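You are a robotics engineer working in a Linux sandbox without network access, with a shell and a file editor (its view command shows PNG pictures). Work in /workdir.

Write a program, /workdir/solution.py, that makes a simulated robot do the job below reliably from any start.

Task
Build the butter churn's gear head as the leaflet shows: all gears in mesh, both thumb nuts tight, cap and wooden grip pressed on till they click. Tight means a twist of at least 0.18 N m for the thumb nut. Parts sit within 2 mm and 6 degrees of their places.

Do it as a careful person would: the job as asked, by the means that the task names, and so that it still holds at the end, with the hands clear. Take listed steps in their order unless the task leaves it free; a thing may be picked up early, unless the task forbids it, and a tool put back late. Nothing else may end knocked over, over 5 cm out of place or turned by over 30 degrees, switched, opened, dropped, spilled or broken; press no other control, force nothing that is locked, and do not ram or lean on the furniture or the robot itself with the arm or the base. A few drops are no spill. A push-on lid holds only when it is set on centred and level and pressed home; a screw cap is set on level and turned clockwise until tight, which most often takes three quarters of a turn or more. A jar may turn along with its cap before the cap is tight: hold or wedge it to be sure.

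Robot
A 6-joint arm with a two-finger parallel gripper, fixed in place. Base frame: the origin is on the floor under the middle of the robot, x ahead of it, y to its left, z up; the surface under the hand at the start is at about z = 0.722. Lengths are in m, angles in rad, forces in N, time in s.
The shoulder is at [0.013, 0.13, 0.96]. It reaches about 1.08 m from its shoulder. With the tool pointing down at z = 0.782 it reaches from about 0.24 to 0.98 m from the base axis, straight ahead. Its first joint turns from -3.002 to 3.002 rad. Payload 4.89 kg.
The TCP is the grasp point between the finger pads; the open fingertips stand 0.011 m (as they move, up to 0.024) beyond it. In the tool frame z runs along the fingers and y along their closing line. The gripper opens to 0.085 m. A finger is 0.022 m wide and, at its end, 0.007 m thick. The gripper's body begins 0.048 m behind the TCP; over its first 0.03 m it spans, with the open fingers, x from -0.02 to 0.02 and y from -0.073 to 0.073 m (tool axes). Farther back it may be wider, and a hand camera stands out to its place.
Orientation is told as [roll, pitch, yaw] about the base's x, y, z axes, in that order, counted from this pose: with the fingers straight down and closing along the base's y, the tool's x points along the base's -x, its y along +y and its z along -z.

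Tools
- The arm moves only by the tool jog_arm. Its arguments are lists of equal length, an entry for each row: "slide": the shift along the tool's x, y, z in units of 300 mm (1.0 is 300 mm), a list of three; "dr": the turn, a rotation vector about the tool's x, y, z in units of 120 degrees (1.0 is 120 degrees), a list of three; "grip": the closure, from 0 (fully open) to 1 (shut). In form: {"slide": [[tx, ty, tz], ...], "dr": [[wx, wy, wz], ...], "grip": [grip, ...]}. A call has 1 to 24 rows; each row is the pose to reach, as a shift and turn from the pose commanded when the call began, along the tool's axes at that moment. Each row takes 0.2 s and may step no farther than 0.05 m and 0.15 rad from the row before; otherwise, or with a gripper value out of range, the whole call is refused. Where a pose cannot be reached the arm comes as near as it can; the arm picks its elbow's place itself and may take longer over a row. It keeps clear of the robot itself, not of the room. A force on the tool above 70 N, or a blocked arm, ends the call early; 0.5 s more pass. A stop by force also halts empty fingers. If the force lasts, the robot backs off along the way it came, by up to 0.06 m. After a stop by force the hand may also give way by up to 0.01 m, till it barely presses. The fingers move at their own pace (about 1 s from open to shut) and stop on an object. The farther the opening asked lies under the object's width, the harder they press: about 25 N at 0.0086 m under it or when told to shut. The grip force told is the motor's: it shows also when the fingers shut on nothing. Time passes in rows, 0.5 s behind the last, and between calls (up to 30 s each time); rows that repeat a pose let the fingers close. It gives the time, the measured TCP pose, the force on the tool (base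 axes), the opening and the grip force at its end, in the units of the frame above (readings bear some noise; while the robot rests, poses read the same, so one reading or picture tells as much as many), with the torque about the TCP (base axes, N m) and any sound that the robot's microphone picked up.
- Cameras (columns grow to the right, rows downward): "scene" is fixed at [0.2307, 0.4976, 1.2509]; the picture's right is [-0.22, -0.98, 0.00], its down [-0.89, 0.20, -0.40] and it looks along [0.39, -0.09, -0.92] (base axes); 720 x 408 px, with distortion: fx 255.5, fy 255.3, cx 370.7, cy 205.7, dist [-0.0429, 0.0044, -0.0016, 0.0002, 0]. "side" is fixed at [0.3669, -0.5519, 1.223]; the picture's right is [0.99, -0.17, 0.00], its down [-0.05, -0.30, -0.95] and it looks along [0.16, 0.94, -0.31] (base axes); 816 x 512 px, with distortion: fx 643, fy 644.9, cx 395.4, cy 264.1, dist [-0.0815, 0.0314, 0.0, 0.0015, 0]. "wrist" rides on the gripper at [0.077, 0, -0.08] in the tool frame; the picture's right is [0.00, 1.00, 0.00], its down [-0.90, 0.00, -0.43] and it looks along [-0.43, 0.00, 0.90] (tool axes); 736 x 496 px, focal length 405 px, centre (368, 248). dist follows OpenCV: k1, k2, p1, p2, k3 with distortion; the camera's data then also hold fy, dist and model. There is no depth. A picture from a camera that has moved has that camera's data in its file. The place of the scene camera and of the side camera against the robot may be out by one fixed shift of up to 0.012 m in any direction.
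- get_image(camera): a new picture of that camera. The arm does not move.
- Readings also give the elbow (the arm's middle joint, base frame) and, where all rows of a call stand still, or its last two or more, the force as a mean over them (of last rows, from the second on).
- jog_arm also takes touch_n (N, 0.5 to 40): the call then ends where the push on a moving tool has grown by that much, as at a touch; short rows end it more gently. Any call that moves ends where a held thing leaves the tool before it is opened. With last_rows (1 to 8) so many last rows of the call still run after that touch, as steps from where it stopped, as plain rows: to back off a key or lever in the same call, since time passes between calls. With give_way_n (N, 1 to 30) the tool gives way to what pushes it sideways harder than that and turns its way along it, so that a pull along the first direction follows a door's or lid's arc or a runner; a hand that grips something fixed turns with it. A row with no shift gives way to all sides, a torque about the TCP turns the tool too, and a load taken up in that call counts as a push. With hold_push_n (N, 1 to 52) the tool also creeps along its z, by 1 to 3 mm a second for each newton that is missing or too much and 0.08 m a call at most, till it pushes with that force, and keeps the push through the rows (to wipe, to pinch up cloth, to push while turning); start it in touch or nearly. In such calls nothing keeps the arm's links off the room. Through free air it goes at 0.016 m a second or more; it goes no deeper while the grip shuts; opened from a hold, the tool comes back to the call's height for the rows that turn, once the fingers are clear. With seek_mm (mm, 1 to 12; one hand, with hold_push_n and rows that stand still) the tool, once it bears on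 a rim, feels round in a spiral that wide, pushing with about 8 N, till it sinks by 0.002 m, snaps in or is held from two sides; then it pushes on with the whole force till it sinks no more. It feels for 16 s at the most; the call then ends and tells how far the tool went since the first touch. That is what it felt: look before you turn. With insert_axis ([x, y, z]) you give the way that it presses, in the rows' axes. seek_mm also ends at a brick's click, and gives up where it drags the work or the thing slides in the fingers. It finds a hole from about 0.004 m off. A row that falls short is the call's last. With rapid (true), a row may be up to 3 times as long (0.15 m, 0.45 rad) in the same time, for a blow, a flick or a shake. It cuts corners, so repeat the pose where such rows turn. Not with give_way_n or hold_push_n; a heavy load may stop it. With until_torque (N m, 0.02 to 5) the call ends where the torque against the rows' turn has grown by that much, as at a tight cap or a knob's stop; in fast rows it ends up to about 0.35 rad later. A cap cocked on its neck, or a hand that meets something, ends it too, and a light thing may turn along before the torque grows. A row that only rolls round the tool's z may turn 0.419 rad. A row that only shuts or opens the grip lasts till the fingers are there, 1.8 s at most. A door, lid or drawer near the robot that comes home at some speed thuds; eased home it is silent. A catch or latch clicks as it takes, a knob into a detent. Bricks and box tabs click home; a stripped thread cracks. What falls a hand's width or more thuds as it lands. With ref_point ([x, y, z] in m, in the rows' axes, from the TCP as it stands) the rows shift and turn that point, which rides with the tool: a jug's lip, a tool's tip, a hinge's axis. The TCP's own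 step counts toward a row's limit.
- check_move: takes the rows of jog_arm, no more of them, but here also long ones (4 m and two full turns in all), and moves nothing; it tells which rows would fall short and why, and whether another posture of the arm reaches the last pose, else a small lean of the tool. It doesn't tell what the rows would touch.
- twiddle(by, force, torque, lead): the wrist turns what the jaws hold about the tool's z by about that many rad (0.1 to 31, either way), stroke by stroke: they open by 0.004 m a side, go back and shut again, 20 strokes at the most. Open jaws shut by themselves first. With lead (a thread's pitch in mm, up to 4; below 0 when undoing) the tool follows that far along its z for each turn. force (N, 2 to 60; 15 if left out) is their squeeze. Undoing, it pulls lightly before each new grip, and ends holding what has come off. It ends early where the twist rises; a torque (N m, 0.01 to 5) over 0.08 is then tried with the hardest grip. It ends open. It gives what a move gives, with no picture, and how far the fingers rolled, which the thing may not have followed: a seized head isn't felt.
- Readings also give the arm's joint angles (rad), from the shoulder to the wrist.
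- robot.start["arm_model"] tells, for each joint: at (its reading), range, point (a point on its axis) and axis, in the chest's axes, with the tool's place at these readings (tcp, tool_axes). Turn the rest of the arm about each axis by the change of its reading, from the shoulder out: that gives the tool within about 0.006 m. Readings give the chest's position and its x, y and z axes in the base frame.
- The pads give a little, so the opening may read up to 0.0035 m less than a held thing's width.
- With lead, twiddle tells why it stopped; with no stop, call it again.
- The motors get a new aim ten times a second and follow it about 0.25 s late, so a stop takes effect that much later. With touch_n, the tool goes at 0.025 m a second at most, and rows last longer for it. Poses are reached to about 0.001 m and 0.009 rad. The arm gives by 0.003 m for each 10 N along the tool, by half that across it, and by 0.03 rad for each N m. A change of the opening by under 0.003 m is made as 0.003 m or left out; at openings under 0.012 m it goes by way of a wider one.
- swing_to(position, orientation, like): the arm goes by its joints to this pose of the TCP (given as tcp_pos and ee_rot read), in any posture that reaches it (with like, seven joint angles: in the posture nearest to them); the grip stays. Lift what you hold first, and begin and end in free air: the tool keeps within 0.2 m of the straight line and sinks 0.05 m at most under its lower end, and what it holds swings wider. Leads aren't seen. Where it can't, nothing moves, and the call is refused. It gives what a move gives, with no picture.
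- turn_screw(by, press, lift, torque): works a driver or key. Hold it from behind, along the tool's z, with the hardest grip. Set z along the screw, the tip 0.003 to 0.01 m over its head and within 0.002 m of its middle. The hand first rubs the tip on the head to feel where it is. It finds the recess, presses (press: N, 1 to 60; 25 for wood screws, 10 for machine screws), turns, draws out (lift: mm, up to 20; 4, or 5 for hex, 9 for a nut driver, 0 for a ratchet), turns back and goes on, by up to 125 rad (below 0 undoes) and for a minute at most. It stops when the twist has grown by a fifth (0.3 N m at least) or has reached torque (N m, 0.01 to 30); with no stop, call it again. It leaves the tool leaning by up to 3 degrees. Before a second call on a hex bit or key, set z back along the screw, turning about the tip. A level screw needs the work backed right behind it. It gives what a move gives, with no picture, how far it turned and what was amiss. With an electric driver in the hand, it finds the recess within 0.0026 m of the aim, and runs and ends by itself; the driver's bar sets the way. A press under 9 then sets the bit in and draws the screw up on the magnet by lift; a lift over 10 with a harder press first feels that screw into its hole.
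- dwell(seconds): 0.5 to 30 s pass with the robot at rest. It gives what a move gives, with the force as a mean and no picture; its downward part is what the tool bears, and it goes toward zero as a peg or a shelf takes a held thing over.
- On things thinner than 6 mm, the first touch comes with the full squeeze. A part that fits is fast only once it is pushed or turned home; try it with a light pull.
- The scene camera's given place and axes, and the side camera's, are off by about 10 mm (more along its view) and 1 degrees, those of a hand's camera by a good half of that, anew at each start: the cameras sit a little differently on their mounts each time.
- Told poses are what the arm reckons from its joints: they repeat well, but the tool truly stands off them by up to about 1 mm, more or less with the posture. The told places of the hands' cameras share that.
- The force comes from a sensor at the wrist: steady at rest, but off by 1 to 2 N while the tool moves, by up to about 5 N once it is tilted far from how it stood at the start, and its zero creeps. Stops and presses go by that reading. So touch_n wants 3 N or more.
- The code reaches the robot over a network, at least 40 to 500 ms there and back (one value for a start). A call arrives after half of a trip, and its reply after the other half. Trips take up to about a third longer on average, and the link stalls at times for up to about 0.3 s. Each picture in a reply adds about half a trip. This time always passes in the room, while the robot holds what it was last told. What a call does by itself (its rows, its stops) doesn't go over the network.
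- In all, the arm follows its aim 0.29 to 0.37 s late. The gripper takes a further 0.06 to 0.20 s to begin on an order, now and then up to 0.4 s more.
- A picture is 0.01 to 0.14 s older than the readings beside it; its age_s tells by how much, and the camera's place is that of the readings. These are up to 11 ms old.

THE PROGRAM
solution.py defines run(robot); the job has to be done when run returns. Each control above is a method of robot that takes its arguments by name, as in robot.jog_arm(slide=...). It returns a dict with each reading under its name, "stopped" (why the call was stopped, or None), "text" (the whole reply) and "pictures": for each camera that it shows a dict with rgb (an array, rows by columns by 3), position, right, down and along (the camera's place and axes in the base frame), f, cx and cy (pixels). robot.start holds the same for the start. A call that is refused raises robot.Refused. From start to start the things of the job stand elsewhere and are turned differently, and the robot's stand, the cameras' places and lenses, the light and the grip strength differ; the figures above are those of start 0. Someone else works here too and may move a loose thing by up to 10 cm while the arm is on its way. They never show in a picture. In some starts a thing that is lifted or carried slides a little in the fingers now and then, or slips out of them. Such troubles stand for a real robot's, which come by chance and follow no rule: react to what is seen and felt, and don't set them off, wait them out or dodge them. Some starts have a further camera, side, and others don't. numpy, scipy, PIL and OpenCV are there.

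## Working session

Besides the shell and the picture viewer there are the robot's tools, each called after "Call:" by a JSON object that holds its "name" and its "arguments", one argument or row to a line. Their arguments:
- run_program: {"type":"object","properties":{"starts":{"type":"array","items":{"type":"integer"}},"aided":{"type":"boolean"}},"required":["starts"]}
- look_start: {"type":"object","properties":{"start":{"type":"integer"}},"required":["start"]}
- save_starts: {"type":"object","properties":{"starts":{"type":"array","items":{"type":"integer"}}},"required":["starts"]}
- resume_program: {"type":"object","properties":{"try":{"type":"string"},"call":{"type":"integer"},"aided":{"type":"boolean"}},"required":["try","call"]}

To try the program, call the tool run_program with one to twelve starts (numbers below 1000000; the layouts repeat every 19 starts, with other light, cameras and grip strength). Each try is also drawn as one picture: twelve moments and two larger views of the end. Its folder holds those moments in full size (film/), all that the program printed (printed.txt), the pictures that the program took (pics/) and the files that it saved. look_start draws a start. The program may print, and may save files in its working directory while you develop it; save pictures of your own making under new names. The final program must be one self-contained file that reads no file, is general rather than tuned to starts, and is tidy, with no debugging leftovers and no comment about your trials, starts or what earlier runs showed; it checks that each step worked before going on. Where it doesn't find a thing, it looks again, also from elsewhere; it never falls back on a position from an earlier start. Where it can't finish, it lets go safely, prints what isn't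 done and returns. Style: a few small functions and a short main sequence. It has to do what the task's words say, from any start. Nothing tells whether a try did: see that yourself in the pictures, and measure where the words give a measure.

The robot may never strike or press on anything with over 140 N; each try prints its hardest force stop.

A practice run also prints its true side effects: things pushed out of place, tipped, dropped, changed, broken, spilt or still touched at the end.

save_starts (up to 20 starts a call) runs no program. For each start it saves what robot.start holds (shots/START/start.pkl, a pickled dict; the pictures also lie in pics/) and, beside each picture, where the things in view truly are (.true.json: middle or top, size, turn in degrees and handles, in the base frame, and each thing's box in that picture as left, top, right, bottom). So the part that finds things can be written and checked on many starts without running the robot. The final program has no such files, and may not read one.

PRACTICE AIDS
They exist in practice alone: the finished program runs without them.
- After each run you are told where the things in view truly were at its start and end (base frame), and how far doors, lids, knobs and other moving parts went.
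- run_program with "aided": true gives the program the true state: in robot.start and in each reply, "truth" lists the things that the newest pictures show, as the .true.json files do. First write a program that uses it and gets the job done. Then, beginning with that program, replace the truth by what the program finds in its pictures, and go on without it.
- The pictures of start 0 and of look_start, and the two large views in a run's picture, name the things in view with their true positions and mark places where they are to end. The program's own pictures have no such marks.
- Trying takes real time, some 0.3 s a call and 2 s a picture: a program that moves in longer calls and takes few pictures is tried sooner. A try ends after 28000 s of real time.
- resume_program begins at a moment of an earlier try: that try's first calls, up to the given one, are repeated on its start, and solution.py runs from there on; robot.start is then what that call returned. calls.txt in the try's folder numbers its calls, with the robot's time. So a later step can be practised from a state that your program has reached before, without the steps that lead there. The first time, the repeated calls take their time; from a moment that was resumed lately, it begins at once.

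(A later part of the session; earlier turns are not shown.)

```bash
cd /workdir && cat src/f_parts.py src/g_grasp.py
```

```text
# ---------------------------------------------------------------- finding the parts

def likeness(colours, kind):
    """How well colours suit the kind, from 0 to 1."""
    spread = np.array([0.75 if kind is PILLAR else 0.4, 0.07, 0.07]) + 0.2 * np.linalg.norm(kind.colour[1:]) * np.array([0.8, 1, 1.2])
    misfit = (((colours - kind.colour) / spread) ** 2).sum(-1)
    if kind in (NUT, DOUBLE):
        misfit = np.minimum(misfit, (((colours - GLINT_OF_BRASS) / (0.5, 0.07, 0.15)) ** 2).sum(-1) + 0.5)
    return np.exp(-0.5 * misfit).astype(np.float32)


def has_colour(part, views):
    skin = 0.7 * apply(part.pose, part.kind.shape.skin) + 0.3 * part.middle
    colours = [np.median(view.sample(view.colours, view.project(skin)[None])[0], axis=0) for view in views]
    return likeness(np.array(colours), part.kind).max() > 0.1


def sure_support(kind):
    """The support at which such a part is surely there."""
    return 0.38 if kind.teeth else 0.62


def attitudes(kind, level):
    """The ways that a part may stand, or else lean, lie or stand on its head."""
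    if kind.ways == 2:
        rolls = (0,) if level else (-np.pi / 2, -0.4, 0.4, np.pi / 2, np.pi)
        return [spin(end + yaw) @ spin(roll, X) for end, yaw, roll in grid((0, np.pi), span(0.04 + 0.08 * (kind is CRANK), 0.03), rolls)]
    if level:
        return phases(kind)
    tilts = [(0.3, 8), (0.6, 10), (0.9, 12), (1.25, 16), (1.55, 20), (1.9, 16), (2.4, 10), (np.pi, 1)]
    return [spin(yaw) @ spin(tilt, Y) for tilt, count in tilts[:5 if kind in TUBES else None] for yaw in circle(count)]


def phases(kind):
    """Turns about the bore that show the teeth in every position."""
    return [spin(yaw) for yaw in (circle(28) / 4 if kind is DRIVE else circle(4) / kind.teeth if kind.teeth else [0])]


def polish(bench, part, views):
    """Fits the part's pose in full, and stands it level if it nearly is. Returns the support."""
    turning = 0.2 if part.kind.ways or part.kind.teeth else 1e-4
    slide(part, views, grid(span(2, 1), span(2, 1), span(2, 2)), phases(part.kind))
    refine([part], views, [[3, 3, 3, 0.2, 0.2, turning]], (3, 2, 2, 1.5))
    if part.tilt > 0.05 and (part.kind.teeth or part.kind in (GRIP, PILLAR)):
        pivot = part.kind.middle * (not part.kind.teeth)
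        leans = [frame(pivot, turn(lean)) @ frame(-pivot) for lean in grid(span(0.12, 0.04), span(0.12, 0.04), [0])]
        slide(part, views, grid(*[span(0.7 if part.kind.teeth else 1.4, 0.7)] * 3), leans)
        slide(part, views, np.zeros((1, 3)), phases(part.kind))
        refine([part], views, [[3, 3, 3, 0.2, 0.2, turning]], (3, 2, 2, 1.5))
    level = bench.settle(Thing(part.kind, part.pose @ frame(axes=turn(swing(Z, part.pose[2, :3])))))
    if part.tilt < 0.15 and abs(level.pose[2, 3] - part.pose[2, 3]) < 4:
        refine([level], views, [[3, 3, 1, 0.005, 0.005, turning]], (2, 1.5))
        if support(level, views) > 0.94 * support(part, views):
            part.pose = level.pose
    return support(part, views)[0] * (not bench.buries(part))


def best_fit(bench, kind, spot, views, level):
    """The best backed pose of such a part near the spot, with its support."""
    reach = max(9, kind.size.max() / (8 if kind.ways == 2 else 3) * (kind.teeth == 0))
    flat = np.ptp(bench.floor(spot[:3, 3] + grid(span(24, 8), span(24, 8), [0]))) == 0
    shifts = grid(span(reach, 1.5), span(9 if kind.ways == 2 else reach, 1.5), [0] if flat else [-8, -4, 0]) @ spot[:3, :3].T
    trials = [bench.settle(Thing(kind, spot @ way @ frame(-kind.middle))) for way in attitudes(kind, level)]
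    scores = [slide(trial, views, shifts) for trial in trials]
    fits = [(polish(bench, trials[k], views), trials[k]) for k in np.argsort(scores)[-(2 if level else 4):]]
    return max(fits, key=lambda fit: fit[0])


def views_of(point, views, count=3):
    """The nearest views that show the point and its surroundings."""
    patch = point + grid((-12, 0, 12), (-12, 0, 12), [0])
    showing = [view for view in views if view.shows(view.project(patch)).mean() > 0.7]
    return sorted(showing, key=lambda view: np.linalg.norm(view.pose[:3, 3] - point))[:count]


def spots(bench, kind, views, points, busy):
    """Places whose look and size suit the kind, best first."""
    beyond_board = (abs(apply(inv(bench.board.pose), points)[..., :2]) - (470, 260)).max(2)
    if kind is BRIDGE:
        plan = np.minimum(top_view(views, [view.energy * (view.warmth() < 0.4) for view in views], points + 4 * Z), 0.45)
        return rectangles(-plan * (busy > 0) * (abs(beyond_board) > 16), points, (114, 14))
    plan = likeness(top_view(views, [view.colours for view in views], points), kind) * (busy > 0)
    plan += 0.5 * top_view(views, [likeness(view.colours, kind) for view in views], points)
    if kind is CRANK:
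        return rectangles(plan * (busy > 0), points, (55, 10.5))
    if kind is GRIP:
        plan = cv2.GaussianBlur(plan, (0, 0), 3) * busy + 0.2 * plan * (busy > 0) * (beyond_board < -8)
        return rectangles(plan, points, (15, 15), [0])
    return rectangles(plan * (busy + 0.15 * (busy > 0) * (kind is not PINION)), points, np.full(2, 0.42 * kind.size[0]), [0])


def identify(bench, kind, spot, views):
    """The part of that kind at the spot and how sure that is, 1 being quite sure; 0 if none is there."""
    sure = sure_support(kind)
    score, part = best_fit(bench, kind, spot, views, True)
    if score < sure or kind is GRIP or kind.ways != 2 and np.ptp(bench.floor(apply(part.pose, kind.shape.skin))) > 0:
        score, part = max((score, part), best_fit(bench, kind, spot, views, False), key=lambda fit: fit[0] - 0.02 * fit[1].tilt)
    if DEBUG is not None: DEBUG.append((kind.name,0,spot[:3,3],score,part,has_colour(part,views)))
    impossible = kind.teeth and 1 < part.tilt < 2 or any(map(part.overlaps, bench.all_parts()))
    return score / sure * (score > 0.72 * sure and has_colour(part, views) and not impossible), part


def search(bench, kind, count, views, points, busy):
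    """Up to that many parts of the kind that the views show."""
    found = []
    for _, (contrast, spot) in zip(range(count + 4 + 18 // len(bench.missing())), spots(bench, kind, views, points, busy)):
        near = views_of(spot[:3, 3], views)
        if sum(score > 1 for score, _ in found) >= count or contrast < 0.005:
            break
        score, part = identify(bench, kind, spot, near) if len(near) > 1 else (0, None)
        if score:
            same = [fit for fit in found if part.overlaps(fit[1])]
            found = [fit for fit in found if fit not in same] + [max([(score, part), *same], key=lambda fit: fit[0])]
    return [part for _, part in sorted(found, key=lambda fit: -fit[0])[:count]]


def scan(bench, views, centre, reach):
    """Adds the missing parts that the views show within reach of the centre."""
    points = level_grid(centre, reach, 2, TABLE + 20)
    points[..., 2] = np.maximum(points[..., 2], bench.floor(points) + 9)
    on_table = (abs(apply(inv(bench.board.pose), points)[..., :2] + (0, 150)) < (545, 295)).all(2)
    busy = top_view(views, [view.busyness() for view in views], points) * on_table
    for kind, count in Counter(bench.missing()).items():
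        for view, thing in product(views, bench.all_parts()):
            view.ignore(thing)
        bench.parts += search(bench, kind, count, views, points, busy)


def recheck(bench, views):
    """Measures the known parts that the views show anew, and forgets those that are gone."""
    for part in list(bench.parts):
        near = views_of(part.middle, views)
        if len(near) > 1:
            seen = Thing(part.kind, part.pose)
            if polish(bench, seen, near) > 0.8 * sure_support(part.kind) and has_colour(seen, near):
                part.pose = seen.pose
            else:
                bench.parts.remove(part)


def locate(bench, kind):
    """A loose part of the kind, with close pictures that show it where it lies now."""
    for _ in range(4):
        if not any(part.kind is kind for part in bench.parts):
            views = survey(bench)
            recheck(bench, views)
            scan(bench, views, apply(bench.board.pose, -110 * Y), 600)
        known = [part for part in bench.parts if part.kind is kind]
        if known:
            part = min(known, key=lambda part: np.linalg.norm(part.middle - bench.case.middle))
            bench.arm.set_opening(WIDE_OPEN)
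            views = two_views(bench, part.middle)
            bench.parts.remove(part)
            recheck(bench, views)
            spot = frame(part.middle, turn(Z * heading_of(part.pose[:3, 0]) * (kind.ways == 2)))
            score, seen = identify(bench, kind, spot, views)
            if score:
                bench.parts.append(seen)
            if bench.missing():
                scan(bench, views, part.middle, 160)
            if score:
                return seen, views
        bench.detour = next(bench.detours)
    raise Trouble(f"the {kind.name} is nowhere to be seen")


DEBUG=None
# ---------------------------------------------------------------- choosing a grasp

@cache
def holds(kind):
    """Ways to hold the kind, best first: a cost, the end, the lean, the shift aside and the fingertips' bite."""
    table = grid((0, np.pi)[:1 + (kind.ways == 2)], span(2.4, 0.1), span(9, 3), np.arange(17))
    _, lean, aside, bite = table.T[..., None]
    band = np.arange(*kind.band, 0.5) + 0.25 - np.mean(kind.band)
    on_pad = (abs(band * np.sin(lean) + aside) < 10) & (abs(band * np.cos(lean) + bite - 18) < 17.5)
    contact = 0.5 * on_pad.sum(1, keepdims=True)
    cost = abs(lean) + 0.15 * np.maximum(min(12, contact.max()) - contact, 0) + 0.06 * abs(aside) + 0.03 * abs(bite - 9)
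    table = np.c_[cost, table][contact[:, 0] >= (3.5 if kind is BRIDGE else 4.5)]
    return table[np.argsort(table[:, 0])]


def open_hand(kind):
    """The room that the hand takes up as it grips or frees such a part."""
    return hand_shape(round(kind.width + 3), 4)


def hold_pose(kind, end, lean, aside, bite):
    """The tool's pose in the part's frame."""
    centre = frame((kind.middle[0] * (kind is CRANK), 0, np.mean(kind.band)))
    return centre @ spin(end) @ spin(lean, Y) @ frame((aside, 0, finger_length(kind.width) - bite), DOWN)


def alike(part):
    """The poses that the part might as well have, since it is the same all round or at both ends."""
    kind, pose = part.kind, part.pose
    if kind.ways:
        return [pose @ spin(angle) for angle in circle(4 if kind is DRIVE else 1)]
    ends = [pose, pose @ frame(Z * kind.size[2]) @ spin(np.pi, Y)][:1 + (kind in TUBES)]
    return [end @ spin(heading_of(end[2, :3]) * (part.tilt > 0.05) + angle) for end in ends for angle in circle(24)]


def ranked(options, hold):
    """For the part's poses, each with a cost: the costs and poses of the tool, the most upright first."""
    tools = np.array([pose for _, pose in options]) @ hold
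    tilts = np.arccos(np.clip(-tools[:, 2, 2], -1, 1))
    costs = np.array([cost for cost, _ in options]) + 2 * tilts ** 2
    return [(costs[k], tools[k]) for k in np.argsort(costs) if tilts[k] < 1.07]


def easiest(tools, hand, scene, limit=np.inf):
    """Of the ranked poses the easiest that is clear, with its whole cost; None if none stays under the limit."""
    best = None
    for cost, tool in tools:
        cost += 0.15 * abs(posture(tool)[1]) if cost < limit else 0
        room = clearances([tool], hand, scene)[0] if cost < limit else 0
        cost += 0.3 * max(3 - room, 0)
        if room > 1 and cost < limit and in_easy_reach(tool, hand, scene):
            limit, best = cost, tool
    return limit, best


def in_easy_reach(tool, hand, scene):
    """Whether the hand can come in along its fingers and go straight up again."""
    return posture(tool)[0] < FULL_STRETCH - 4 and clearances([backed(tool, 60), frame(60 * Z) @ tool], hand, scene).min() > 1


def spares(kind, hold, hand):
    """Whether the open hand clears the part itself."""
    return min(hand.distance(apply(inv(hold), kind.shape.skin)).min(), kind.shape.distance(apply(hold, hand.corners)).min()) > 1


def plan(bench, part, goals, most_lean=np.pi):
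    """The tool's poses for taking the part and for setting it at one of the goals; None if no hold suits both."""
    kind, starts = part.kind, [(0, pose) for pose in alike(part)]
    hand = open_hand(kind)
    here, there = bench.scene(part, part.middle), bench.scene(part, goals[0][1][:3, 3])
    best, limit = None, np.inf
    for cost, *way in holds(kind)[abs(holds(kind)[:, 2]) <= most_lean]:
        if cost > limit:
            break
        hold = hold_pose(kind, *way)
        takings, settings = ranked(starts, hold), ranked(goals, hold)
        if takings and settings and cost + takings[0][0] + settings[0][0] < limit and spares(kind, hold, hand):
            taking, start = easiest(takings, hand, here, limit - cost - settings[0][0])
            setting, end = (0, None) if start is None else easiest(settings, hand, there, limit - cost - taking)
            if end is not None:
                best, limit = (start, end), cost + taking + setting - 0.25
    return best
```

```bash
cd /workdir && cat src/h_work.py
```

```text
# ---------------------------------------------------------------- handling a part

def reach_for(bench, part, tool, views=()):
    """Brings the open fingers round the part, after a last look at it. Returns the hold."""
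    arm, kind, hold = bench.arm, part.kind, inv(part.pose) @ tool
    bench.travel(backed(tool, 60))
    arm.set_opening(max(kind.width + 11, 50))
    view, shifted = bench.look(), Thing(kind, part.pose)
    others = [other for other in bench.all_parts() if other.kind is not kind and np.linalg.norm(other.middle - part.middle) < 70]
    if slide(shifted, [view], grid(span(8, 0.5), span(8, 0.5), [0]), others=others) < 0.55 * sure_support(kind):
        raise Trouble(f"the {kind.name} is not where it was")
    if np.linalg.norm(shifted.middle - part.middle) > 2.5:
        part.pose, views = shifted.pose, ()
    refine([part], [view, *views], [[2, 2, 0.7, 0.01, 0.01, 0.02]], (2, 1.5), others)
    refine([part], [view], [[1, 1, 0.1, 0.002, 0.002, 0.01]], (2, 1.5), others)
    arm.set_opening(kind.width + 11)
    tool = part.pose @ hold
    arm.go(backed(tool, 30))
    if not arm.move(tool, step=5, touch_n=6):
        short = between(arm.pose, tool)[2]
        arm.move(backed(arm.pose, 1.2 if short < 3 else 40))
        if short >= 3:
            raise Trouble(f"the fingers met something beside the {kind.name}")
    return hold


def take(bench, part, tool, views=()):
    """Grips the loose part and lifts it."""
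    arm, hold = bench.arm, reach_for(bench, part, tool, views)
    arm.set_opening(0)
    if abs(arm.opening - part.kind.width + 0.5) > 3:
        let_go(bench, max(arm.opening, part.kind.width))
        raise Trouble(f"the fingers missed the {part.kind.name}")
    bench.parts.remove(part)
    bench.held = Thing(part.kind, frame(between(arm.pose, part.pose @ hold)[:3] * (1, 0, 1)) @ inv(hold), True)
    arm.go(frame(20 * Z) @ arm.aim, frame(60 * Z) @ arm.aim, step=15)


def let_go(bench, width):
    """Opens the fingers a little and draws them back."""
    arm, bench.held = bench.arm, None
    arm.set_opening(width + 10)
    arm.move(backed(arm.aim, 25), backed(arm.aim, 60), step=15)


def measure_hold(bench, view):
    """Finds how the held part sits in the fingers now. One view tells little of depth, so the plainest change is favoured."""
    held = bench.held
    if bench.arm.opening < EMPTY:
        raise Trouble(f"the {held.kind.name} has slipped out")
    sunk, skewed = Thing(held.kind, held.pose, True), Thing(held.kind, held.pose, True)
    pivot = inv(held.pose) @ frame(Z * (finger_length(held.kind.width) - 9))
    slide(sunk, [view], np.outer(np.arange(0, 10, 0.3), view.tool[2, :3] * (-1, 0, -1)))
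    slide(skewed, [view], grid(span(9, 0.6), [0], span(9, 0.6)), [pivot @ spin(angle, Y) @ inv(pivot) for angle in span(0.3, 0.04)])
    doubt = np.array([0.8, 1, 0.8, 0.02, 0.02, 0.01 + 0.1 * (held.kind.teeth > 0)])
    refine([held, sunk], [view], [doubt, doubt])
    refine([skewed], [view], [3 * doubt], (3, 2, 2, 1.5, 1.5, 1.5))
    guesses = held, sunk, skewed
    held.pose = guesses[np.argmax(np.hstack([support(guess, [view]) for guess in guesses]) - (0, 0.07, 0.22))].pose


def resting_goals(bench, kind):
    """Poses in which such a part may be let go on a free patch of the board, each with a cost."""
    if kind is BRIDGE:
        return [(0, bench.board.pose @ BRIDGE_ON_BOARD @ spin(end)) for end in (0, np.pi)]
    points, taken = apply(bench.board.pose, grid(span(330, 30), np.arange(-210, -20, 30), [9])), bench.scene().skin
    free = cdist(points[:, :2], taken[taken[:, 2] > points[0, 2] + 5, :2]).min(1)
    spot = frame(points[np.argmax(np.minimum(free, 90 + kind.size[0] / 2) - 0.1 * abs(np.hypot(*points.T[:2]) - 620))])
    poses = [(abs(tilt), bench.settle(Thing(kind, spot @ spin(yaw) @ spin(tilt, Y) @ frame(-kind.middle))).pose)
             for tilt, yaw in grid([0] if kind.ways == 2 else (0, np.pi / 2, -np.pi / 2), circle(12))]
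    return [(2 * tilt + 0.3 * drop, frame(drop * Z) @ pose) for tilt, pose in poses for drop in (0, 4)]


def set_down(bench):
    """Lays the held part on the board, upright if the hold allows."""
    arm, held = bench.arm, bench.held
    _, tool = easiest(ranked(resting_goals(bench, held.kind), inv(held.pose)), open_hand(held.kind), bench.scene())
    if tool is None:
        raise Trouble(f"there is no place to lay the {held.kind.name} down")
    bench.travel(frame(65 * Z) @ tool)
    arm.move(tool, step=3, touch_n=5)
    bench.parts.append(bench.settle(held.moved(arm.pose)))
    let_go(bench, held.kind.width)


def recover(bench, step=None):
    """Rises clear of what went wrong, finds the case anew and frees the hand."""
    arm, bench.detour = bench.arm, next(bench.detours)
    carried = bench.held and bench.held.moved(arm.pose)
    arm.rise(TABLE + 220)
    if carried and arm.opening < EMPTY:
        bench.held = None
        bench.parts.append(bench.settle(carried))
    refind_case(bench)
    if bench.held:
        set_down(bench)


def withdraw(bench):
    """Lets go of what the hand may still hold, where it is borne, and rises clear."""
    if bench.held:
        with suppress(Trouble):
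            recover(bench)
    if bench.held:
        bench.arm.move(raised(bench.arm.aim, TABLE), touch_n=5)
        let_go(bench, bench.held.kind.width)
    bench.arm.rise(TABLE + 300)


# ---------------------------------------------------------------- the steps

@dataclass(eq=False)
class Step:
    kind: Kind
    x: float              # along the case
    z: float              # above its plate
    rest: float = 0       # how far above its seat the part rests till it is screwed or pressed home
    fastened: bool = False

    def seat(self, bench):
        """The part's place, counted from the case."""
        if self.kind is GRIP:
            return fitted_pose(bench, CRANK) @ GRIP_ON_CRANK
        return frame((self.x, 0, PLATE + self.z))

    @property
    def lead(self):
        """How far above its seat the part meets the top of its pin."""
        return 23.3 if self.kind is GRIP else PIN_TOPS[AXLE if self.kind is BRIDGE else self.x] - PLATE - self.z


def fitted_pose(bench, kind):
    return next(part.pose for part in bench.fitted.values() if part.kind is kind)


def seat_goals(bench, step):
    """Poses in which the part may be let go on its pin, each with a cost."""
    seat, turns = bench.case.pose @ step.seat(bench), circle({0: 24, 2: 1, 4: 4}[step.kind.ways])
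    if step.kind is CRANK:
        turns = [wrap(heading_of(fitted_pose(bench, DRIVE)[:3, 0]), np.pi / 2)]
    drops = [drop for drop in (0, 4, 8) if drop == 0 or step.kind in TUBES and drop < step.lead - 5]
    return [(0.12 * drop + 0.3 * abs(np.sin(angle)) * (step.kind is not GRIP), seat @ frame(Z * (step.rest + drop)) @ spin(angle))
            for drop in drops for angle in turns]


def sight(bench, tool):
    """Measures the hold and the case from that pose. Returns False if the held part hides the case."""
    bench.travel(tool)
    view = bench.look()
    measure_hold(bench, view)
    return measure_case(bench, [view], [bench.held])


def ease_crank(bench):
    """Sets the held crank on its shoulder and lowers its arm till the socket bears it; dropped, it would spring off."""
    arm, crank = bench.arm, bench.held
    arm.move(frame(-3.5 * Z) @ arm.aim, step=1, touch_n=4)
    edge = arm.aim @ crank.pose @ frame(11.3 * X)
    droop = -edge[:3, 0] @ bench.case.pose[:3, 2]
    arm.move(frame(-0.6 * Z) @ edge @ spin(0.11 - droop, Y) @ inv(edge) @ arm.aim, step=1)
    arm.set_opening(CRANK.width - 2)


def leave_on_pin(bench, step):
    if step.kind is CRANK:
        ease_crank(bench)
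    bench.fitted[step] = bench.held.moved(inv(bench.case.pose) @ bench.arm.pose)
    let_go(bench, step.kind.width)


def thread_on(bench, step, goal):
    """Slides the held part down its pin to the goal, which counts from the case, and lets go."""
    arm, held, seat = bench.arm, bench.held, step.seat(bench)
    lead = step.lead - apply(inv(seat), apply(goal, held.kind.shape.skin))[:, 2].min()

    def tool(height, twist=0.0):
        return bench.case.pose @ seat @ frame(Z * height, turn(Z * twist)) @ inv(seat) @ goal @ inv(held.pose)

    def height():
        return (inv(bench.case.pose) @ arm.pose @ held.pose - goal)[:3, 3] @ seat[:3, 2]

    any(sight(bench, tool(lead + 45) @ frame(aside * Y)) for aside in (0, 80, -80))
    sight(bench, tool(lead + 9))
    arm.latched = step.fastened = False
    arm.go(tool(lead + 4))
    twist, twists = 0, cycle(np.array([0.5, 0.25, -0.25, -0.5]) * 2 * np.pi / (step.kind.teeth or 14))
    for _ in range(6):
        if arm.move(tool(0, twist), step=1.5, touch_n=4.5 if step.kind is CRANK else 7) or height() < 2 or arm.opening < EMPTY:
            break
        if height() > min(lead - 4, 14):
            down = arm.aim[:3, :3].T @ -(bench.case.pose @ seat)[:3, 2]
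            arm.follow([arm.aim] * 4, hold_push_n=9, seek_mm=4, insert_axis=down.tolist())
        elif step.kind.teeth or step.kind is CRANK:
            arm.move(tool(height() + 1.5, twist), tool(height() + 1.5, twist := next(twists)))
        else:
            break
    if step.kind is CRANK:
        measure_hold(bench, bench.look())    # it may have turned between the fingers instead of going down
    if height() > (4 if step.kind is CRANK else lead - 4):
        raise Trouble(f"the {step.kind.name} does not find its pin")
    leave_on_pin(bench, step)


def fit(bench, step):
    """Fetches the part, from its pin if it is stuck there, and puts it on its pin."""
    for _ in range(4):
        if step in bench.fitted:
            bench.parts.append(bench.fitted.pop(step).moved(bench.case.pose))
            part, views = bench.parts[-1], ()
            bench.rebuild()
        else:
            part, views = locate(bench, step.kind)
        direct = plan(bench, part, seat_goals(bench, step), 1.15)
        start, end = direct or plan(bench, part, resting_goals(bench, part.kind)) or (None, None)
        if start is None:
            raise Trouble(f"the {part.kind.name} cannot be gripped as it lies")
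        goal = inv(bench.case.pose) @ end @ inv(start) @ part.pose
        take(bench, part, start, views)
        if direct:
            return thread_on(bench, step, goal)
        set_down(bench)


def match_on_pin(bench, step, views, others):
    """The best backed pose of the step's part anywhere along its pin."""
    kind, part = step.kind, Thing(step.kind, bench.case.pose @ step.seat(bench))
    swings = [spin(yaw) @ spin(droop, Y) for yaw, droop in grid(span(0.9, 0.03), (0.08, 0.14, 0.21, 0.28))]
    shifts = grid(span(1, 1), span(1, 1), np.arange(-1, step.lead)) @ part.pose[:3, :3].T
    slide(part, views, shifts, swings if kind is CRANK else phases(kind), others)
    refine([part], views, [[1, 1, 2, 0.05, 0.05, 0.05 if kind.ways or kind.teeth else 1e-4]], (3, 2, 1.5, 1.5), others)
    return part


def square_pose(drive, views, others):
    """The pose of the drive gear's square, which a crank on it gives away."""
    square = Thing(SQUARE, drive.pose)
    slide(square, views, grid(span(0.5, 0.5), span(0.5, 0.5), span(1, 1)), [spin(yaw) for yaw in circle(45) / 4], others)
    return next((other for other in others if other.kind is CRANK), square).pose


def follow_train(bench, views, others):
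    """Measures anew how the fitted gears and the crank are turned."""
    for step, part in bench.fitted.items():
        seen = part.moved(bench.case.pose)
        if step.kind is DRIVE:
            seen.pose = seen.pose @ spin(heading_of((inv(seen.pose) @ square_pose(seen, views, others))[:3, 0]))
        if step.kind.teeth:
            slide(seen, views, np.zeros((1, 3)), [spin(yaw) for yaw in span(np.pi, np.pi / 2) / step.kind.teeth], others)
            refine([seen], views, [[1e-3] * 5 + [0.03]], (1.5,), others)
        elif step.kind is CRANK:
            seen = match_on_pin(bench, step, views, others)
        part.pose = inv(bench.case.pose) @ seen.pose
    bench.rebuild()


def inspect(bench, step):
    """Looks at the step's pin and notes how the part sits on it, if it is there."""
    bench.arm.set_opening(WIDE_OPEN)
    views = two_views(bench, apply(bench.case.pose @ step.seat(bench), step.kind.middle), pitch=-0.35)
    others = [bench.fitted.pop(step).moved(bench.case.pose)] if step in bench.fitted else []
    bench.rebuild()
    measure_case(bench, views, others)
    follow_train(bench, views, others)
    part = match_on_pin(bench, step, views, [bench.case])
    if support(part, views, others=[bench.case]) > 0.62 * sure_support(step.kind):
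        bench.parts = [other for other in bench.parts if other.kind is not step.kind
                       or np.linalg.norm((other.middle - part.middle)[:2]) > 15]
        bench.fitted[step] = part.moved(inv(bench.case.pose))
    elif step.fastened:
        bench.fitted[step] = Thing(step.kind, step.seat(bench))
    bench.rebuild()


def straddle(bench, part, sinking=0):
    """Brings the open fingers round a part that is on its pin, with room for them to sink."""
    grasp = plan(bench, part, [(0, frame(-sinking * Z) @ pose) for pose in alike(part)], 0.01)
    if not grasp:
        raise Trouble(f"there is no room for the fingers at the {part.kind.name}")
    return reach_for(bench, part, grasp[0])


def tighten(bench, step):
    """Turns the thumb nut down till the wrist feels the torque."""
    arm, nut = bench.arm, bench.fitted[step]
    straddle(bench, nut.moved(bench.case.pose), (nut.pose - step.seat(bench))[2, 3])
    for _ in range(8):
        arm.read(arm.robot.twiddle(by=12.5, lead=1.0, torque=TIGHT, force=15))
        arm.aim = arm.pose
        step.fastened = "rose to the torque" in (arm.reply["stopped"] or "")
        if arm.reply["stopped"]:
            break
    let_go(bench, NUT.width)


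def press(bench, step):
    """Pushes the part home with the shut fingertips, harder and harder till it clicks."""
    arm, top = bench.arm, bench.case.pose @ bench.fitted[step].pose @ frame(Z * step.kind.size[2])
    options = [(abs(np.sin(angle)), top @ spin(angle)) for angle in circle(24)]
    _, tool = easiest(ranked(options, frame(Z * (finger_length(0) + 4), DOWN)), hand_shape(0), bench.scene())
    if tool is None:
        raise Trouble(f"there is no room to press the {step.kind.name}")
    arm.set_opening(0)
    bench.travel(backed(tool, 8))
    arm.move(backed(tool, -step.lead), step=1.5, touch_n=5)
    for force in (12, 20, 28, 36, 44, 52):
        arm.follow([arm.aim] * 8, hold_push_n=force)
        if arm.latched:
            break
    arm.move(backed(arm.aim, 15), backed(arm.aim, 50), step=5)
    step.fastened = arm.latched


def true_up(bench, step):
    """Lifts the crank level and turns it till it points along the bridge, taking up the play in its socket."""
    arm, crank, seat = bench.arm, bench.fitted[step].moved(bench.case.pose), bench.case.pose @ step.seat(bench)
    hold, (_, _, height, _, _, yaw) = straddle(bench, crank), between(seat, crank.pose)
    stops = (height - 1, yaw), (0, yaw), (0, -0.06 * np.sign(yaw) * (abs(yaw) > 0.025)), (0, 0)
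    poses = [crank.pose] + [seat @ frame(Z * z, turn(Z * angle)) for z, angle in stops]
    arm.set_opening(0)
    arm.follow([nudge(a, k * between(a, b)) @ hold for a, b in zip(poses, poses[1:]) for k in np.linspace(1 / 6, 1, 6)])
    bench.held = Thing(CRANK, inv(hold), True)
    leave_on_pin(bench, step)


def remedy(bench, step, fussy):
    """What has still to be done at the step, if anything."""
    if step not in bench.fitted:
        return fit
    _, _, height, _, droop, yaw = between(step.seat(bench), bench.fitted[step].pose)
    if height > step.rest + (5 if step.kind is CRANK else 2.5 if step.rest else 1.8):
        return fit
    if step.kind is CRANK:
        limits = (1.5, 0.1, 0.04) if fussy else (2, 0.11, 0.09)
        return true_up if (np.array([height, droop, abs(yaw)]) > limits).any() else None
    if step.kind is NUT:
        return tighten if height > 1.8 or not step.fastened else None
    return press if step.rest and not (step.fastened and bench.arm.latched) else None


def install(bench, step, action):
    """Begins with the action, if any, and works at the step till the pictures show that it is done."""
    troubles, capped = Counter(), any(other.kind is CAP for other in bench.fitted)
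    for attempt in range(14):
        try:
            if action:
                action(bench, step)
            inspect(bench, step)
            action = remedy(bench, step, attempt < 5 and not capped)
        except Trouble as trouble:
            troubles.update([str(trouble)])
            if max(troubles.values()) > 3:
                raise
            print(f"Trying again: {trouble}.")
            action = recover
        if not action:
            return bench.note_seated(step)
    raise Trouble(f"the {step.kind.name} is not in its place")


def leaflet_steps():
    """The steps in the leaflet's order, each with its first action. The push on the grip cocks the crank."""
    body = [Step(BUSH, AXLE, 0), Step(PINION, PIN_4, 0), Step(PINION, PIN_5, 0), Step(DOUBLE, PIN_3, 0),
            Step(DRIVE, AXLE, 11), Step(PILLAR, STUD_A, 0), Step(PILLAR, STUD_B, 0), Step(COLLAR, PIN_4, 17),
            Step(COLLAR, PIN_5, 17), Step(BRIDGE, 0, 32), Step(NUT, STUD_A, 38, 6), Step(NUT, STUD_B, 38, 6)]
    crank, grip, cap = Step(CRANK, AXLE, 56), Step(GRIP, AXLE + CRANK_ARM, 67.7, 1), Step(CAP, AXLE, 69.8, 0.8)
    return [*((step, fit) for step in body), (crank, None), (grip, fit), (crank, true_up), (cap, fit), (crank, None), (cap, None)]


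def run(robot):
    bench, steps = Bench(Arm(robot)), leaflet_steps()
    try:
        find_case(bench, find_board(bench))
        while steps:
            install(bench, *steps[0])
            steps.pop(0)
        print("The gear head is built.")
    except (Trouble, robot.Refused) as trouble:
        print(f"Stopped: {trouble}. Not done: {', '.join(step.kind.name for step in dict(steps))}.")
    withdraw(bench)
```

```bash
cd /workdir && cat dev/lg dev/x_drops.py dev/log.py dev/hooks.py dev/sh.py dev/lib.py; ls runs/036_start134 | head -30; wc -l runs/036_start*/log.txt
```

```text
#!/bin/bash
# dev/lg RUN 'from regex' nth lines
awk -v p="$2" -v n="${3:-1}" '$0~p{c++} c>=n' /workdir/runs/$1/log.txt | head -${4:-30} | sed -E 's/the force on the tool changed by as much as was asked; the commanded pose now li?e?s? /touch/; s/; the commanded pose is now the( measured one)?//; s/stopped in //; s/ +/ /g; s/\[ /[/g' | cut -c1-175

# ======== stress test: every part is dropped once on its way
_rng=np.random.default_rng(); _dropped=set(); _fit=fit
def fit(bench,step):
    STATE['bench']=bench; STATE['step']=step
    try: _fit(bench,step)
    finally: STATE['drop']=None
_follow=Arm.follow
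def _follow2(self,path,**o):
    b=STATE.get('bench')
    if b and b.held and not o and STATE['step'] not in _dropped and self.closure==1:
        if STATE.get('drop') is None: STATE['drop']=int(_rng.uniform(2,24))
        k=STATE['drop']
        if k<len(path):
            _dropped.add(STATE['step']); _follow(self,path[:max(k-6,0)]); rows=path[max(k-6,0):k+4]; j=k-max(k-6,0)
            steps=np.array([between(self.aim,p) for p in rows]); g=1-(b.held.kind.width+6)/WIDE_OPEN
            self.read(self.robot.jog_arm(slide=(steps[:,:3]/300).tolist(),dr=(steps[:,3:]/np.radians(120)).tolist(),grip=[1.0 if i<j else g for i in range(len(rows))])); self.aim=rows[-1]
            log('DROP',b.held.kind.name,'at',path[k][:3,3]); _follow(self,[self.aim]*2)
            raise Trouble('dropped')
        STATE['drop']=k-len(path)
    return _follow(self,path,**o)
Arm.follow=_follow2
_remedy=remedy
def remedy(*a):
    r=_remedy(*a)
    return None if r and r.__name__=='tighten' else r
_locate=locate
def locate(bench,kind):
    try: return _locate(bench,kind)
    except Trouble as t:
        STATE['lost']=STATE.get('lost',0)+1
        if STATE['lost']>1: log('GIVING UP'); raise SystemExit
        raise
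_run2=run
def run(robot):
    with suppress(SystemExit): _run2(robot)

# ======== dev log
def log(*a):
    with open('log.txt','a') as f: f.write('%6.1f '%STATE.get('t',0)+' '.join(str(x) for x in a).replace('np.float64','')+'\n')
def _tr(kind,c):
    m=[t for t in STATE.get('truth') or [] if t['name']==kind.name]
    if not m: return ''
    t=min(m,key=lambda t:np.linalg.norm(1000*np.array(t['centre'])-c)); return 'ERR %s truetilt %d yaw %d'%(np.round(c-1000*np.array(t['centre']),1),t['tilt'],t['yaw'])
def _desc(th,tool=None):
    p=th.pose_at(tool); c=apply(p,th.kind.middle); return '%s %s tilt %.1f yaw %.0f %s'%(th.kind.name,np.round(c,1),np.degrees(angle_between(p[:3,2],Z)),np.degrees(heading_of(p[:3,0])),_tr(th.kind,c))
def _call(): return STATE['n']+STATE.get('calls',0)
_read=Arm.read
def _read2(self,r):
    _read(self,r); STATE['t']=r['time']; STATE['n']=STATE.get('n',-1)+1
    if r.get('stopped') or r.get('heard'): log('   STOP call',_call(),(r['stopped'] or '')[:100],'HEARD '+r['heard'] if r.get('heard') else '','p',self.pose[:3,3],'F',np.array(r['ft_force']),'w %.1f'%self.opening)
Arm.read=_read2
def _wrap(name,after,before=None):
    f=globals()[name]
    def g(*a,**k):
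        st=before(*a,**k) if before else None
        try: r=f(*a,**k)
        except Trouble as e:
            if not getattr(e,'seen',0): log('TROUBLE in',name,e,'call',_call(),'shot',len(SHOTS)); e.seen=1
            raise
        after(st,r,*a,**k); return r
    g.__name__=name; globals()[name]=g
_deg=np.array([1,1,1,57.3,57.3,57.3])
def _store(bench,step,action=None):
    _pk.dump(dict(board=bench.board.pose,case=bench.case.pose,cam=bench.arm.camera.pose,told=bench.arm.camera.told,parts=[(p.kind.name,p.pose) for p in bench.parts],fitted=[(p.kind.name,p.pose) for p in bench.fitted.values()],xs=[s.x for s in bench.fitted],aim=bench.arm.aim,closure=bench.arm.closure,grey=bench.grey),open('state_%d.pkl'%_call(),'wb'))
    log('=====',step.kind.name,step.x,'call',_call(),'shot',len(SHOTS),'cpu %.0f'%_time.process_time())
_wrap('install',lambda *a:save_shots(),_store)
_wrap('find_case',lambda st,r,b,v:log('case',_desc(b.case),between(b.arm.camera.told,b.arm.camera.pose)*_deg))
_wrap('survey',lambda st,r,b,*a:log('survey shot',len(SHOTS)))
_wrap('scan',lambda st,r,b,*a:log('scan missing',[k.name for k in st] if len(st)<15 else 'all','->',[k.name for k in b.missing()]) if len(st)<15 or b.missing() else None,lambda b,*a:b.missing())
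_wrap('locate',lambda st,r,b,k:log('located',_desc(r[0]),'s %.2f'%support(*r)[0],'shot',len(SHOTS)))
_wrap('plan',lambda st,r,b,part,*a:log('plan',r and [round(np.degrees(angle_between(t[:3,2],-Z))) for t in r],r and 'tip %s'%apply(inv(part.pose)@r[0],Z*finger_length(part.kind.width))))
_wrap('reach_for',lambda st,r,b,part,*a:log('reached',between(st,part.pose)*_deg,_desc(part)),lambda b,part,*a:part.pose)
_wrap('take',lambda st,r,b,*a:log('took w %.1f'%b.arm.opening,'F',np.array(b.arm.reply['ft_force'])))
def _hold(st,r,b,v):
    sups=STATE['sups'][-3:]; log(' hold'+(' SLID' if np.argmax(np.array(sups)-(0,.07,.22)) else ''),between(st,b.held.pose)*_deg,'s %.2f/%.2f/%.2f'%tuple(sups),_desc(b.held,v.tool),'shot',len(SHOTS))
_wrap('measure_hold',_hold,lambda b,v:b.held.pose)
_wrap('measure_case',lambda st,r,b,*a:log(' case',between(st,b.case.pose)*_deg,'s %.2f'%STATE['sups'][-1] if r else 'HIDDEN',_tr(CASE,apply(b.case.pose,CASE.middle))),lambda b,*a:b.case.pose)
_wrap('refind_case',lambda st,r,b,*a:log('REFIND case',between(st,b.case.pose)*_deg,'s',np.array(STATE['sups'][-3:]),_tr(CASE,apply(b.case.pose,CASE.middle)),'shot',len(SHOTS)),lambda b,*a:b.case.pose)
_wrap('let_go',lambda *a:None,lambda b,w:log('let go F',np.array(b.arm.reply['ft_force']),'p',b.arm.pose[:3,3]))
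_wrap('inspect',lambda st,r,b,step:log('inspect',*((between(step.seat(b),b.fitted[step].pose)*_deg,_desc(b.fitted[step].moved(b.case.pose))) if step in b.fitted else ('NONE',)),'s %.2f'%STATE['sups'][-1],'shot',len(SHOTS)))
_wrap('remedy',lambda st,r,b,step,*a:r and log('remedy',r.__name__,'call',_call()))
for _n in ('set_down','true_up'): _wrap(_n,lambda *a:None,lambda *a,_n=_n:log(_n.upper()))
for _n in ('thread_on','tighten','press','fit','recover'): _wrap(_n,lambda *a:None)
_support=support
def support(*a,**k):
    r=_support(*a,**k); STATE['sups']=STATE.get('sups',[])[-5:]+[r[0]]; return r
_run=run
def run(robot):
    t0=_time.time()
    try: _run(robot)
    finally: save_shots(); log('end real %.0f cpu %.0f'%(_time.time()-t0,_time.process_time()))


# ======== dev hooks
import pickle as _pk, time as _time
np.set_printoptions(precision=2,suppress=True,linewidth=200)
SHOTS=[]; STATE={}
_look=Arm.look
def _look2(self):
    reply=self.robot.get_image(camera="wrist"); STATE['truth']=reply.get('truth'); STATE['calls']=STATE.get('calls',0)+1
    v=View(reply["pictures"]["wrist"]["rgb"], self.camera, self.pose, self.opening)
    SHOTS.append(dict(rgb=cv2.imencode('.png',v.rgb)[1],tool=v.tool,opening=v.opening,cam=self.camera.pose.copy(),told=self.camera.told,truth=reply.get('truth'),t=self.reply['time'],tag=STATE.get('tag')))
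    return v
Arm.look=_look2
def save_shots(): _pk.dump(SHOTS,open('shots.pkl','wb'))
def tell(arm,label):
    r=arm.reply; print('%6.1f'%r['time'],label,'p',arm.pose[:3,3],'F',arm.force,'M',np.array(r['moment']),'w %.1f'%arm.opening,'g',r['grasp_force'],'|',(r['stopped'] or '')[:60],{k:v for k,v in r.items() if k not in ('stopped','text','time','tcp_pos','ee_rot','ft_force','moment','gripper_width','grasp_force','joint angles','elbow',"joints allow a turn about the tool's z of",'pictures','truth','chest position','chest axes') and not k.startswith('stopped in')} or '')
KINDS={k.name:k for k in (CASE,BUSH,COLLAR,PILLAR,PINION,DOUBLE,DRIVE,BRIDGE,NUT,CRANK,CAP,GRIP)}
def true_things(start):
    import glob,json
    th={}
    for f in glob.glob(f'/workdir/shots/{start%19}/pics/*.true.json'):
        for t in json.load(open(f))['things']: th[(t['name'],tuple(t['centre']))]=t
    return [from_truth(th[k]) for k in sorted(th)]
def from_truth(t):
    k=KINDS[t['name']]; R=turn(Z*np.radians(t['yaw']))
    if t['tilt']>3: R=(R@turn(-Y*np.radians(t['tilt'])) if t['tilt']>60 else turn(unit(np.array([1.,-1,0]))*np.radians(t['tilt']))@R)
    mid=(k.shape.skin.min(0)+k.shape.skin.max(0))/2
    return Thing(k,frame(1000*np.array(t['centre'])-R@mid,R))
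# dev/sh.py RUN scale shot...   (shot numbers as in the log, 1-based)
import lib
from lib import *
import sys
S=shots(sys.argv[1]); k=float(sys.argv[2]); n=[int(a) for a in sys.argv[3:]]
sheet([small(gam(cv2.imdecode(S[i-1]['rgb'],1),.8),k) for i in n],max(1,int(2.05/k)),'/workdir/pics/t.png',n)
"""all src + hooks as a module"""
import glob,os
exec(compile(''.join(open(f).read() for f in sorted(glob.glob('/workdir/src/[a-z]_*.py')))+open('/workdir/dev/hooks.py').read(),'/workdir/lib_all.py','exec'))
open('/workdir/lib_all.py','w').write(''.join(open(f).read() for f in sorted(glob.glob('/workdir/src/[a-z]_*.py')))+open('/workdir/dev/hooks.py').read())
from sheet import *
def draw(view,things,im=None,k=1,col=(0,255,0),others=()):
    im=cv2.resize(gam(view.rgb,.8),None,fx=k,fy=k,interpolation=cv2.INTER_CUBIC) if im is None else im
    for t in things:
        for p in view.edges(t,others)[1]:
            u,v=np.round((p+.5)*k-.5).astype(int); im[v,u]=col
    return im
import pickle
def shots(run):
    return pickle.load(open(glob.glob(f'/workdir/runs/{run}/shots.pkl')[0],'rb'))
def mkcam(s,pose=None):
    cam=Camera.__new__(Camera); cam.pose,cam.told,cam.focal,cam.centre=s['cam'] if pose is None else pose,s['told'],404.6,np.array([368,248.]); return cam
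def mk(s,cam=None): return View(cv2.imdecode(s['rgb'],1),cam or mkcam(s),s['tool'],s['opening'])
class FakeArm: opening=85; 
def bench_of(run):
    S=shots(run); b,c,cam=pickle.load(open(glob.glob(f'/workdir/runs/{run}/state.pkl')[0],'rb'))[:3]
    arm=Arm.__new__(Arm); arm.camera=mkcam(S[0],cam); arm.opening=85; bench=Bench(arm); bench.board,bench.case=Thing(BOARD,b),Thing(CASE,c)
    def view(s):
        return bench.prepare(mk(s,arm.camera))
    return bench,S,view
def small(im,k=.5): return cv2.resize(im,None,fx=k,fy=k,interpolation=cv2.INTER_AREA)[::-1,::-1]
def shade(v,im): im=im.copy(); im[v.ignored>0]=(im[v.ignored>0]*.6+np.array([0,0,70])).astype(np.uint8); return im
def bench_at(run,call):
    S=shots(run); st=pickle.load(open(f'/workdir/runs/{run}/state_{call}.pkl','rb'))
    arm=Arm.__new__(Arm); arm.camera=mkcam(S[-1],st['cam']); arm.opening=85; arm.aim=arm.pose=st['aim']; bench=Bench(arm); bench.board,bench.case=Thing(BOARD,st['board']),Thing(CASE,st['case'])
    bench.parts=[Thing(KINDS[n],p) for n,p in st['parts']]; bench.fitted={Step(KINDS[n],0,0):Thing(KINDS[n],p) for k,(n,p) in enumerate(st["fitted"])}; bench.rebuild(); bench.grey=st['grey']
    return bench,S,lambda i:bench.prepare(mk(S[i-1],arm.camera))
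calls.txt
film
film.png
log.txt
pics
printed.txt
shots.pkl
solution.py
state_153.pkl
state_22.pkl
state_75.pkl
   446 runs/036_start133/log.txt
    88 runs/036_start134/log.txt
   377 runs/036_start135/log.txt
    67 runs/036_start138/log.txt
   283 runs/036_start140/log.txt
   420 runs/036_start141/log.txt
  1681 total
```

```bash
cd /workdir && for k in 133 134 135 138 140 141; do echo "== $k"; grep -E "DROP|Trying again|Stopped|built" runs/036_start$k/log.txt runs/036_start$k/printed.txt -h | cut -c1-170 | head -60; done
```

```text
== 133
 156.9 DROP wide bush at [645.15 428.43 900.15]
 210.7 DROP pinion at [565.87 381.41 859.39]
 331.6 DROP pinion at [710.73 285.7  859.29]
 576.2 DROP double gear at [632.12 671.14 901.06]
 711.8 DROP drive gear at [284.52 735.5  890.27]
 946.9 DROP pillar at [689.43 455.32 881.18]
1009.1 DROP pillar at [508.05 347.77 875.06]
1229.1 DROP collar at [776.12 321.6  852.41]
1404.8 DROP collar at [775.25 218.39 851.15]
1597.9 DROP bridge at [864.8  385.97 821.48]
1772.2 DROP thumb nut at [509.45 348.15 869.11]
1864.0 DROP crank at [474.74 639.72 899.04]
2097.2 DROP wooden grip at [560.33 754.42 856.98]
2404.0 DROP axle cap at [443.62 496.46 797.87]
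Trying again: dropped.
Trying again: dropped.
Trying again: dropped.
Trying again: the fingers missed the double gear.
Trying again: the arm stopped on its way (stopped in row 6: the held thing left the tool; the commanded pose is now the measured one).
Trying again: dropped.
Trying again: dropped.
Trying again: the arm stopped on its way (stopped in row 10: the held thing left the tool; the commanded pose is now the measured one).
Trying again: dropped.
Trying again: dropped.
Trying again: dropped.
Trying again: the arm stopped on its way (stopped in row 6: the held thing left the tool; the commanded pose is now the measured one).
Trying again: dropped.
Trying again: the arm stopped on its way (stopped in row 8: the held thing left the tool; the commanded pose is now the measured one).
Trying again: dropped.
Trying again: dropped.
Trying again: dropped.
Trying again: the arm stopped on its way (stopped in row 6: the held thing left the tool; the commanded pose is now the measured one).
Trying again: dropped.
Trying again: the arm stopped on its way (stopped in row 4: the held thing left the tool; the commanded pose is now the measured one).
Trying again: dropped.
Trying again: the arm stopped on its way (stopped in row 2: the force on the tool passed its limit at 70 N (the readings are from after the stop); the commanded pose is n
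Trying again: the fingers missed the axle cap.
Trying again: the axle cap is nowhere to be seen.
== 134
 163.2 DROP wide bush at [605.71 382.84 904.84]
 220.5 DROP pinion at [607.66 245.57 860.21]
Trying again: dropped.
Trying again: dropped.
Trying again: the pinion cannot be gripped as it lies.
Trying again: the pinion cannot be gripped as it lies.
Trying again: the pinion cannot be gripped as it lies.
Trying again: the pinion cannot be gripped as it lies.
Stopped: the pinion cannot be gripped as it lies. Not done: pinion, double gear, drive gear, pillar, pillar, collar, collar, bridge, thumb nut, thumb nut, crank, wooden g
== 135
 141.5 DROP wide bush at [376.97 639.55 818.95]
 256.7 DROP pinion at [561.46 170.2  793.22]
 358.5 DROP pinion at [571.2  396.96 862.61]
 530.8 DROP double gear at [512.07 450.48 876.27]
 645.1 DROP drive gear at [369.58 746.62 861.16]
 812.8 DROP pillar at [666.21 258.03 808.85]
 919.0 DROP pillar at [584.89 358.43 879.32]
1101.5 DROP collar at [555.71 447.67 854.71]
1159.4 DROP collar at [779.   177.57 879.99]
1326.0 DROP bridge at [791.58 250.71 893.16]
1450.9 DROP thumb nut at [804.77 320.55 875.57]
1631.8 DROP thumb nut at [825.97 170.2  820.29]
1773.3 DROP crank at [243.64 585.86 817.69]
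2007.2 DROP wooden grip at [556.06 433.85 937.8 ]
Trying again: dropped.
Trying again: dropped.
Trying again: dropped.
Trying again: the arm stopped on its way (stopped in row 5: the held thing left the tool; the commanded pose is now the measured one).
Trying again: dropped.
Trying again: dropped.
Trying again: the pillar is not where it was.
Trying again: dropped.
Trying again: dropped.
Trying again: dropped.
Trying again: dropped.
Trying again: dropped.
Trying again: dropped.
Trying again: dropped.
Trying again: dropped.
Trying again: dropped.
Trying again: the wooden grip cannot be gripped as it lies.
Trying again: the wooden grip cannot be gripped as it lies.
Trying again: the wooden grip cannot be gripped as it lies.
Stopped: the wooden grip cannot be gripped as it lies. Not done: wooden grip, crank, axle cap.
== 138
 142.5 DROP wide bush at [601.24 435.11 905.73]
 268.8 DROP pinion at [536.63 368.94 862.61]
Trying again: dropped.
Trying again: dropped.
Trying again: the pinion cannot be gripped as it lies.
Trying again: the pinion cannot be gripped as it lies.
Trying again: the pinion cannot be gripped as it lies.
Stopped: the pinion cannot be gripped as it lies. Not done: pinion, pinion, double gear, drive gear, pillar, pillar, collar, collar, bridge, thumb nut, thumb nut, crank, 
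== 140
 144.2 DROP wide bush at [555.77 431.92 901.25]
 266.9 DROP pinion at [752.05 489.02 826.56]
 436.4 DROP pinion at [727.5  318.99 859.89]
 549.7 DROP double gear at [394.66 476.98 875.39]
 717.7 DROP drive gear at [446.12 704.33 947.11]
 904.3 DROP pillar at [586.91 512.88 876.99]
1082.1 DROP collar at [469.2  398.03 853.57]
1138.8 DROP collar at [845.61 177.18 852.49]
1255.7 DROP bridge at [836.17 271.54 890.94]
1404.2 DROP thumb nut at [604.72 452.14 834.06]
1461.9 DROP thumb nut at [646.42 189.31 870.  ]
Trying again: dropped.
Trying again: dropped.
Trying again: the fingers missed the pinion.
Trying again: dropped.
Trying again: dropped.
Trying again: dropped.
Trying again: dropped.
Trying again: dropped.
Trying again: dropped.
Trying again: dropped.
Trying again: dropped.
Trying again: dropped.
Trying again: there is no place to lay the thumb nut down.
Trying again: there is no place to lay the thumb nut down.
Trying again: there is no place to lay the thumb nut down.
Stopped: there is no place to lay the thumb nut down. Not done: thumb nut, crank, wooden grip, axle cap.
== 141
 176.6 DROP wide bush at [602.85 433.76 905.67]
 326.5 DROP pinion at [753.09 474.44 825.71]
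 452.5 DROP pinion at [617.34 277.27 861.93]
 726.5 DROP drive gear at [443.88 749.2  945.57]
 895.0 DROP pillar at [557.52 555.86 880.48]
 961.6 DROP pillar at [640.52 405.3  880.62]
1108.1 DROP collar at [565.91 406.71 856.25]
1244.8 DROP collar at [553.31 302.32 855.29]
1442.4 DROP bridge at [666.01 372.55 892.95]
1601.9 DROP thumb nut at [563.55 519.77 874.52]
1806.1 DROP thumb nut at [494.55 393.31 870.86]
1989.6 DROP crank at [306.28 672.48 900.8 ]
2272.8 DROP wooden grip at [565.15 456.43 934.98]
2537.8 DROP axle cap at [230.05 574.26 840.22]
Trying again: dropped.
Trying again: dropped.
Trying again: dropped.
Trying again: dropped.
Trying again: dropped.
Trying again: dropped.
Trying again: dropped.
Trying again: dropped.
Trying again: dropped.
Trying again: dropped.
Trying again: dropped.
Trying again: dropped.
Trying again: dropped.
Trying again: dropped.
Trying again: the axle cap is nowhere to be seen.
```

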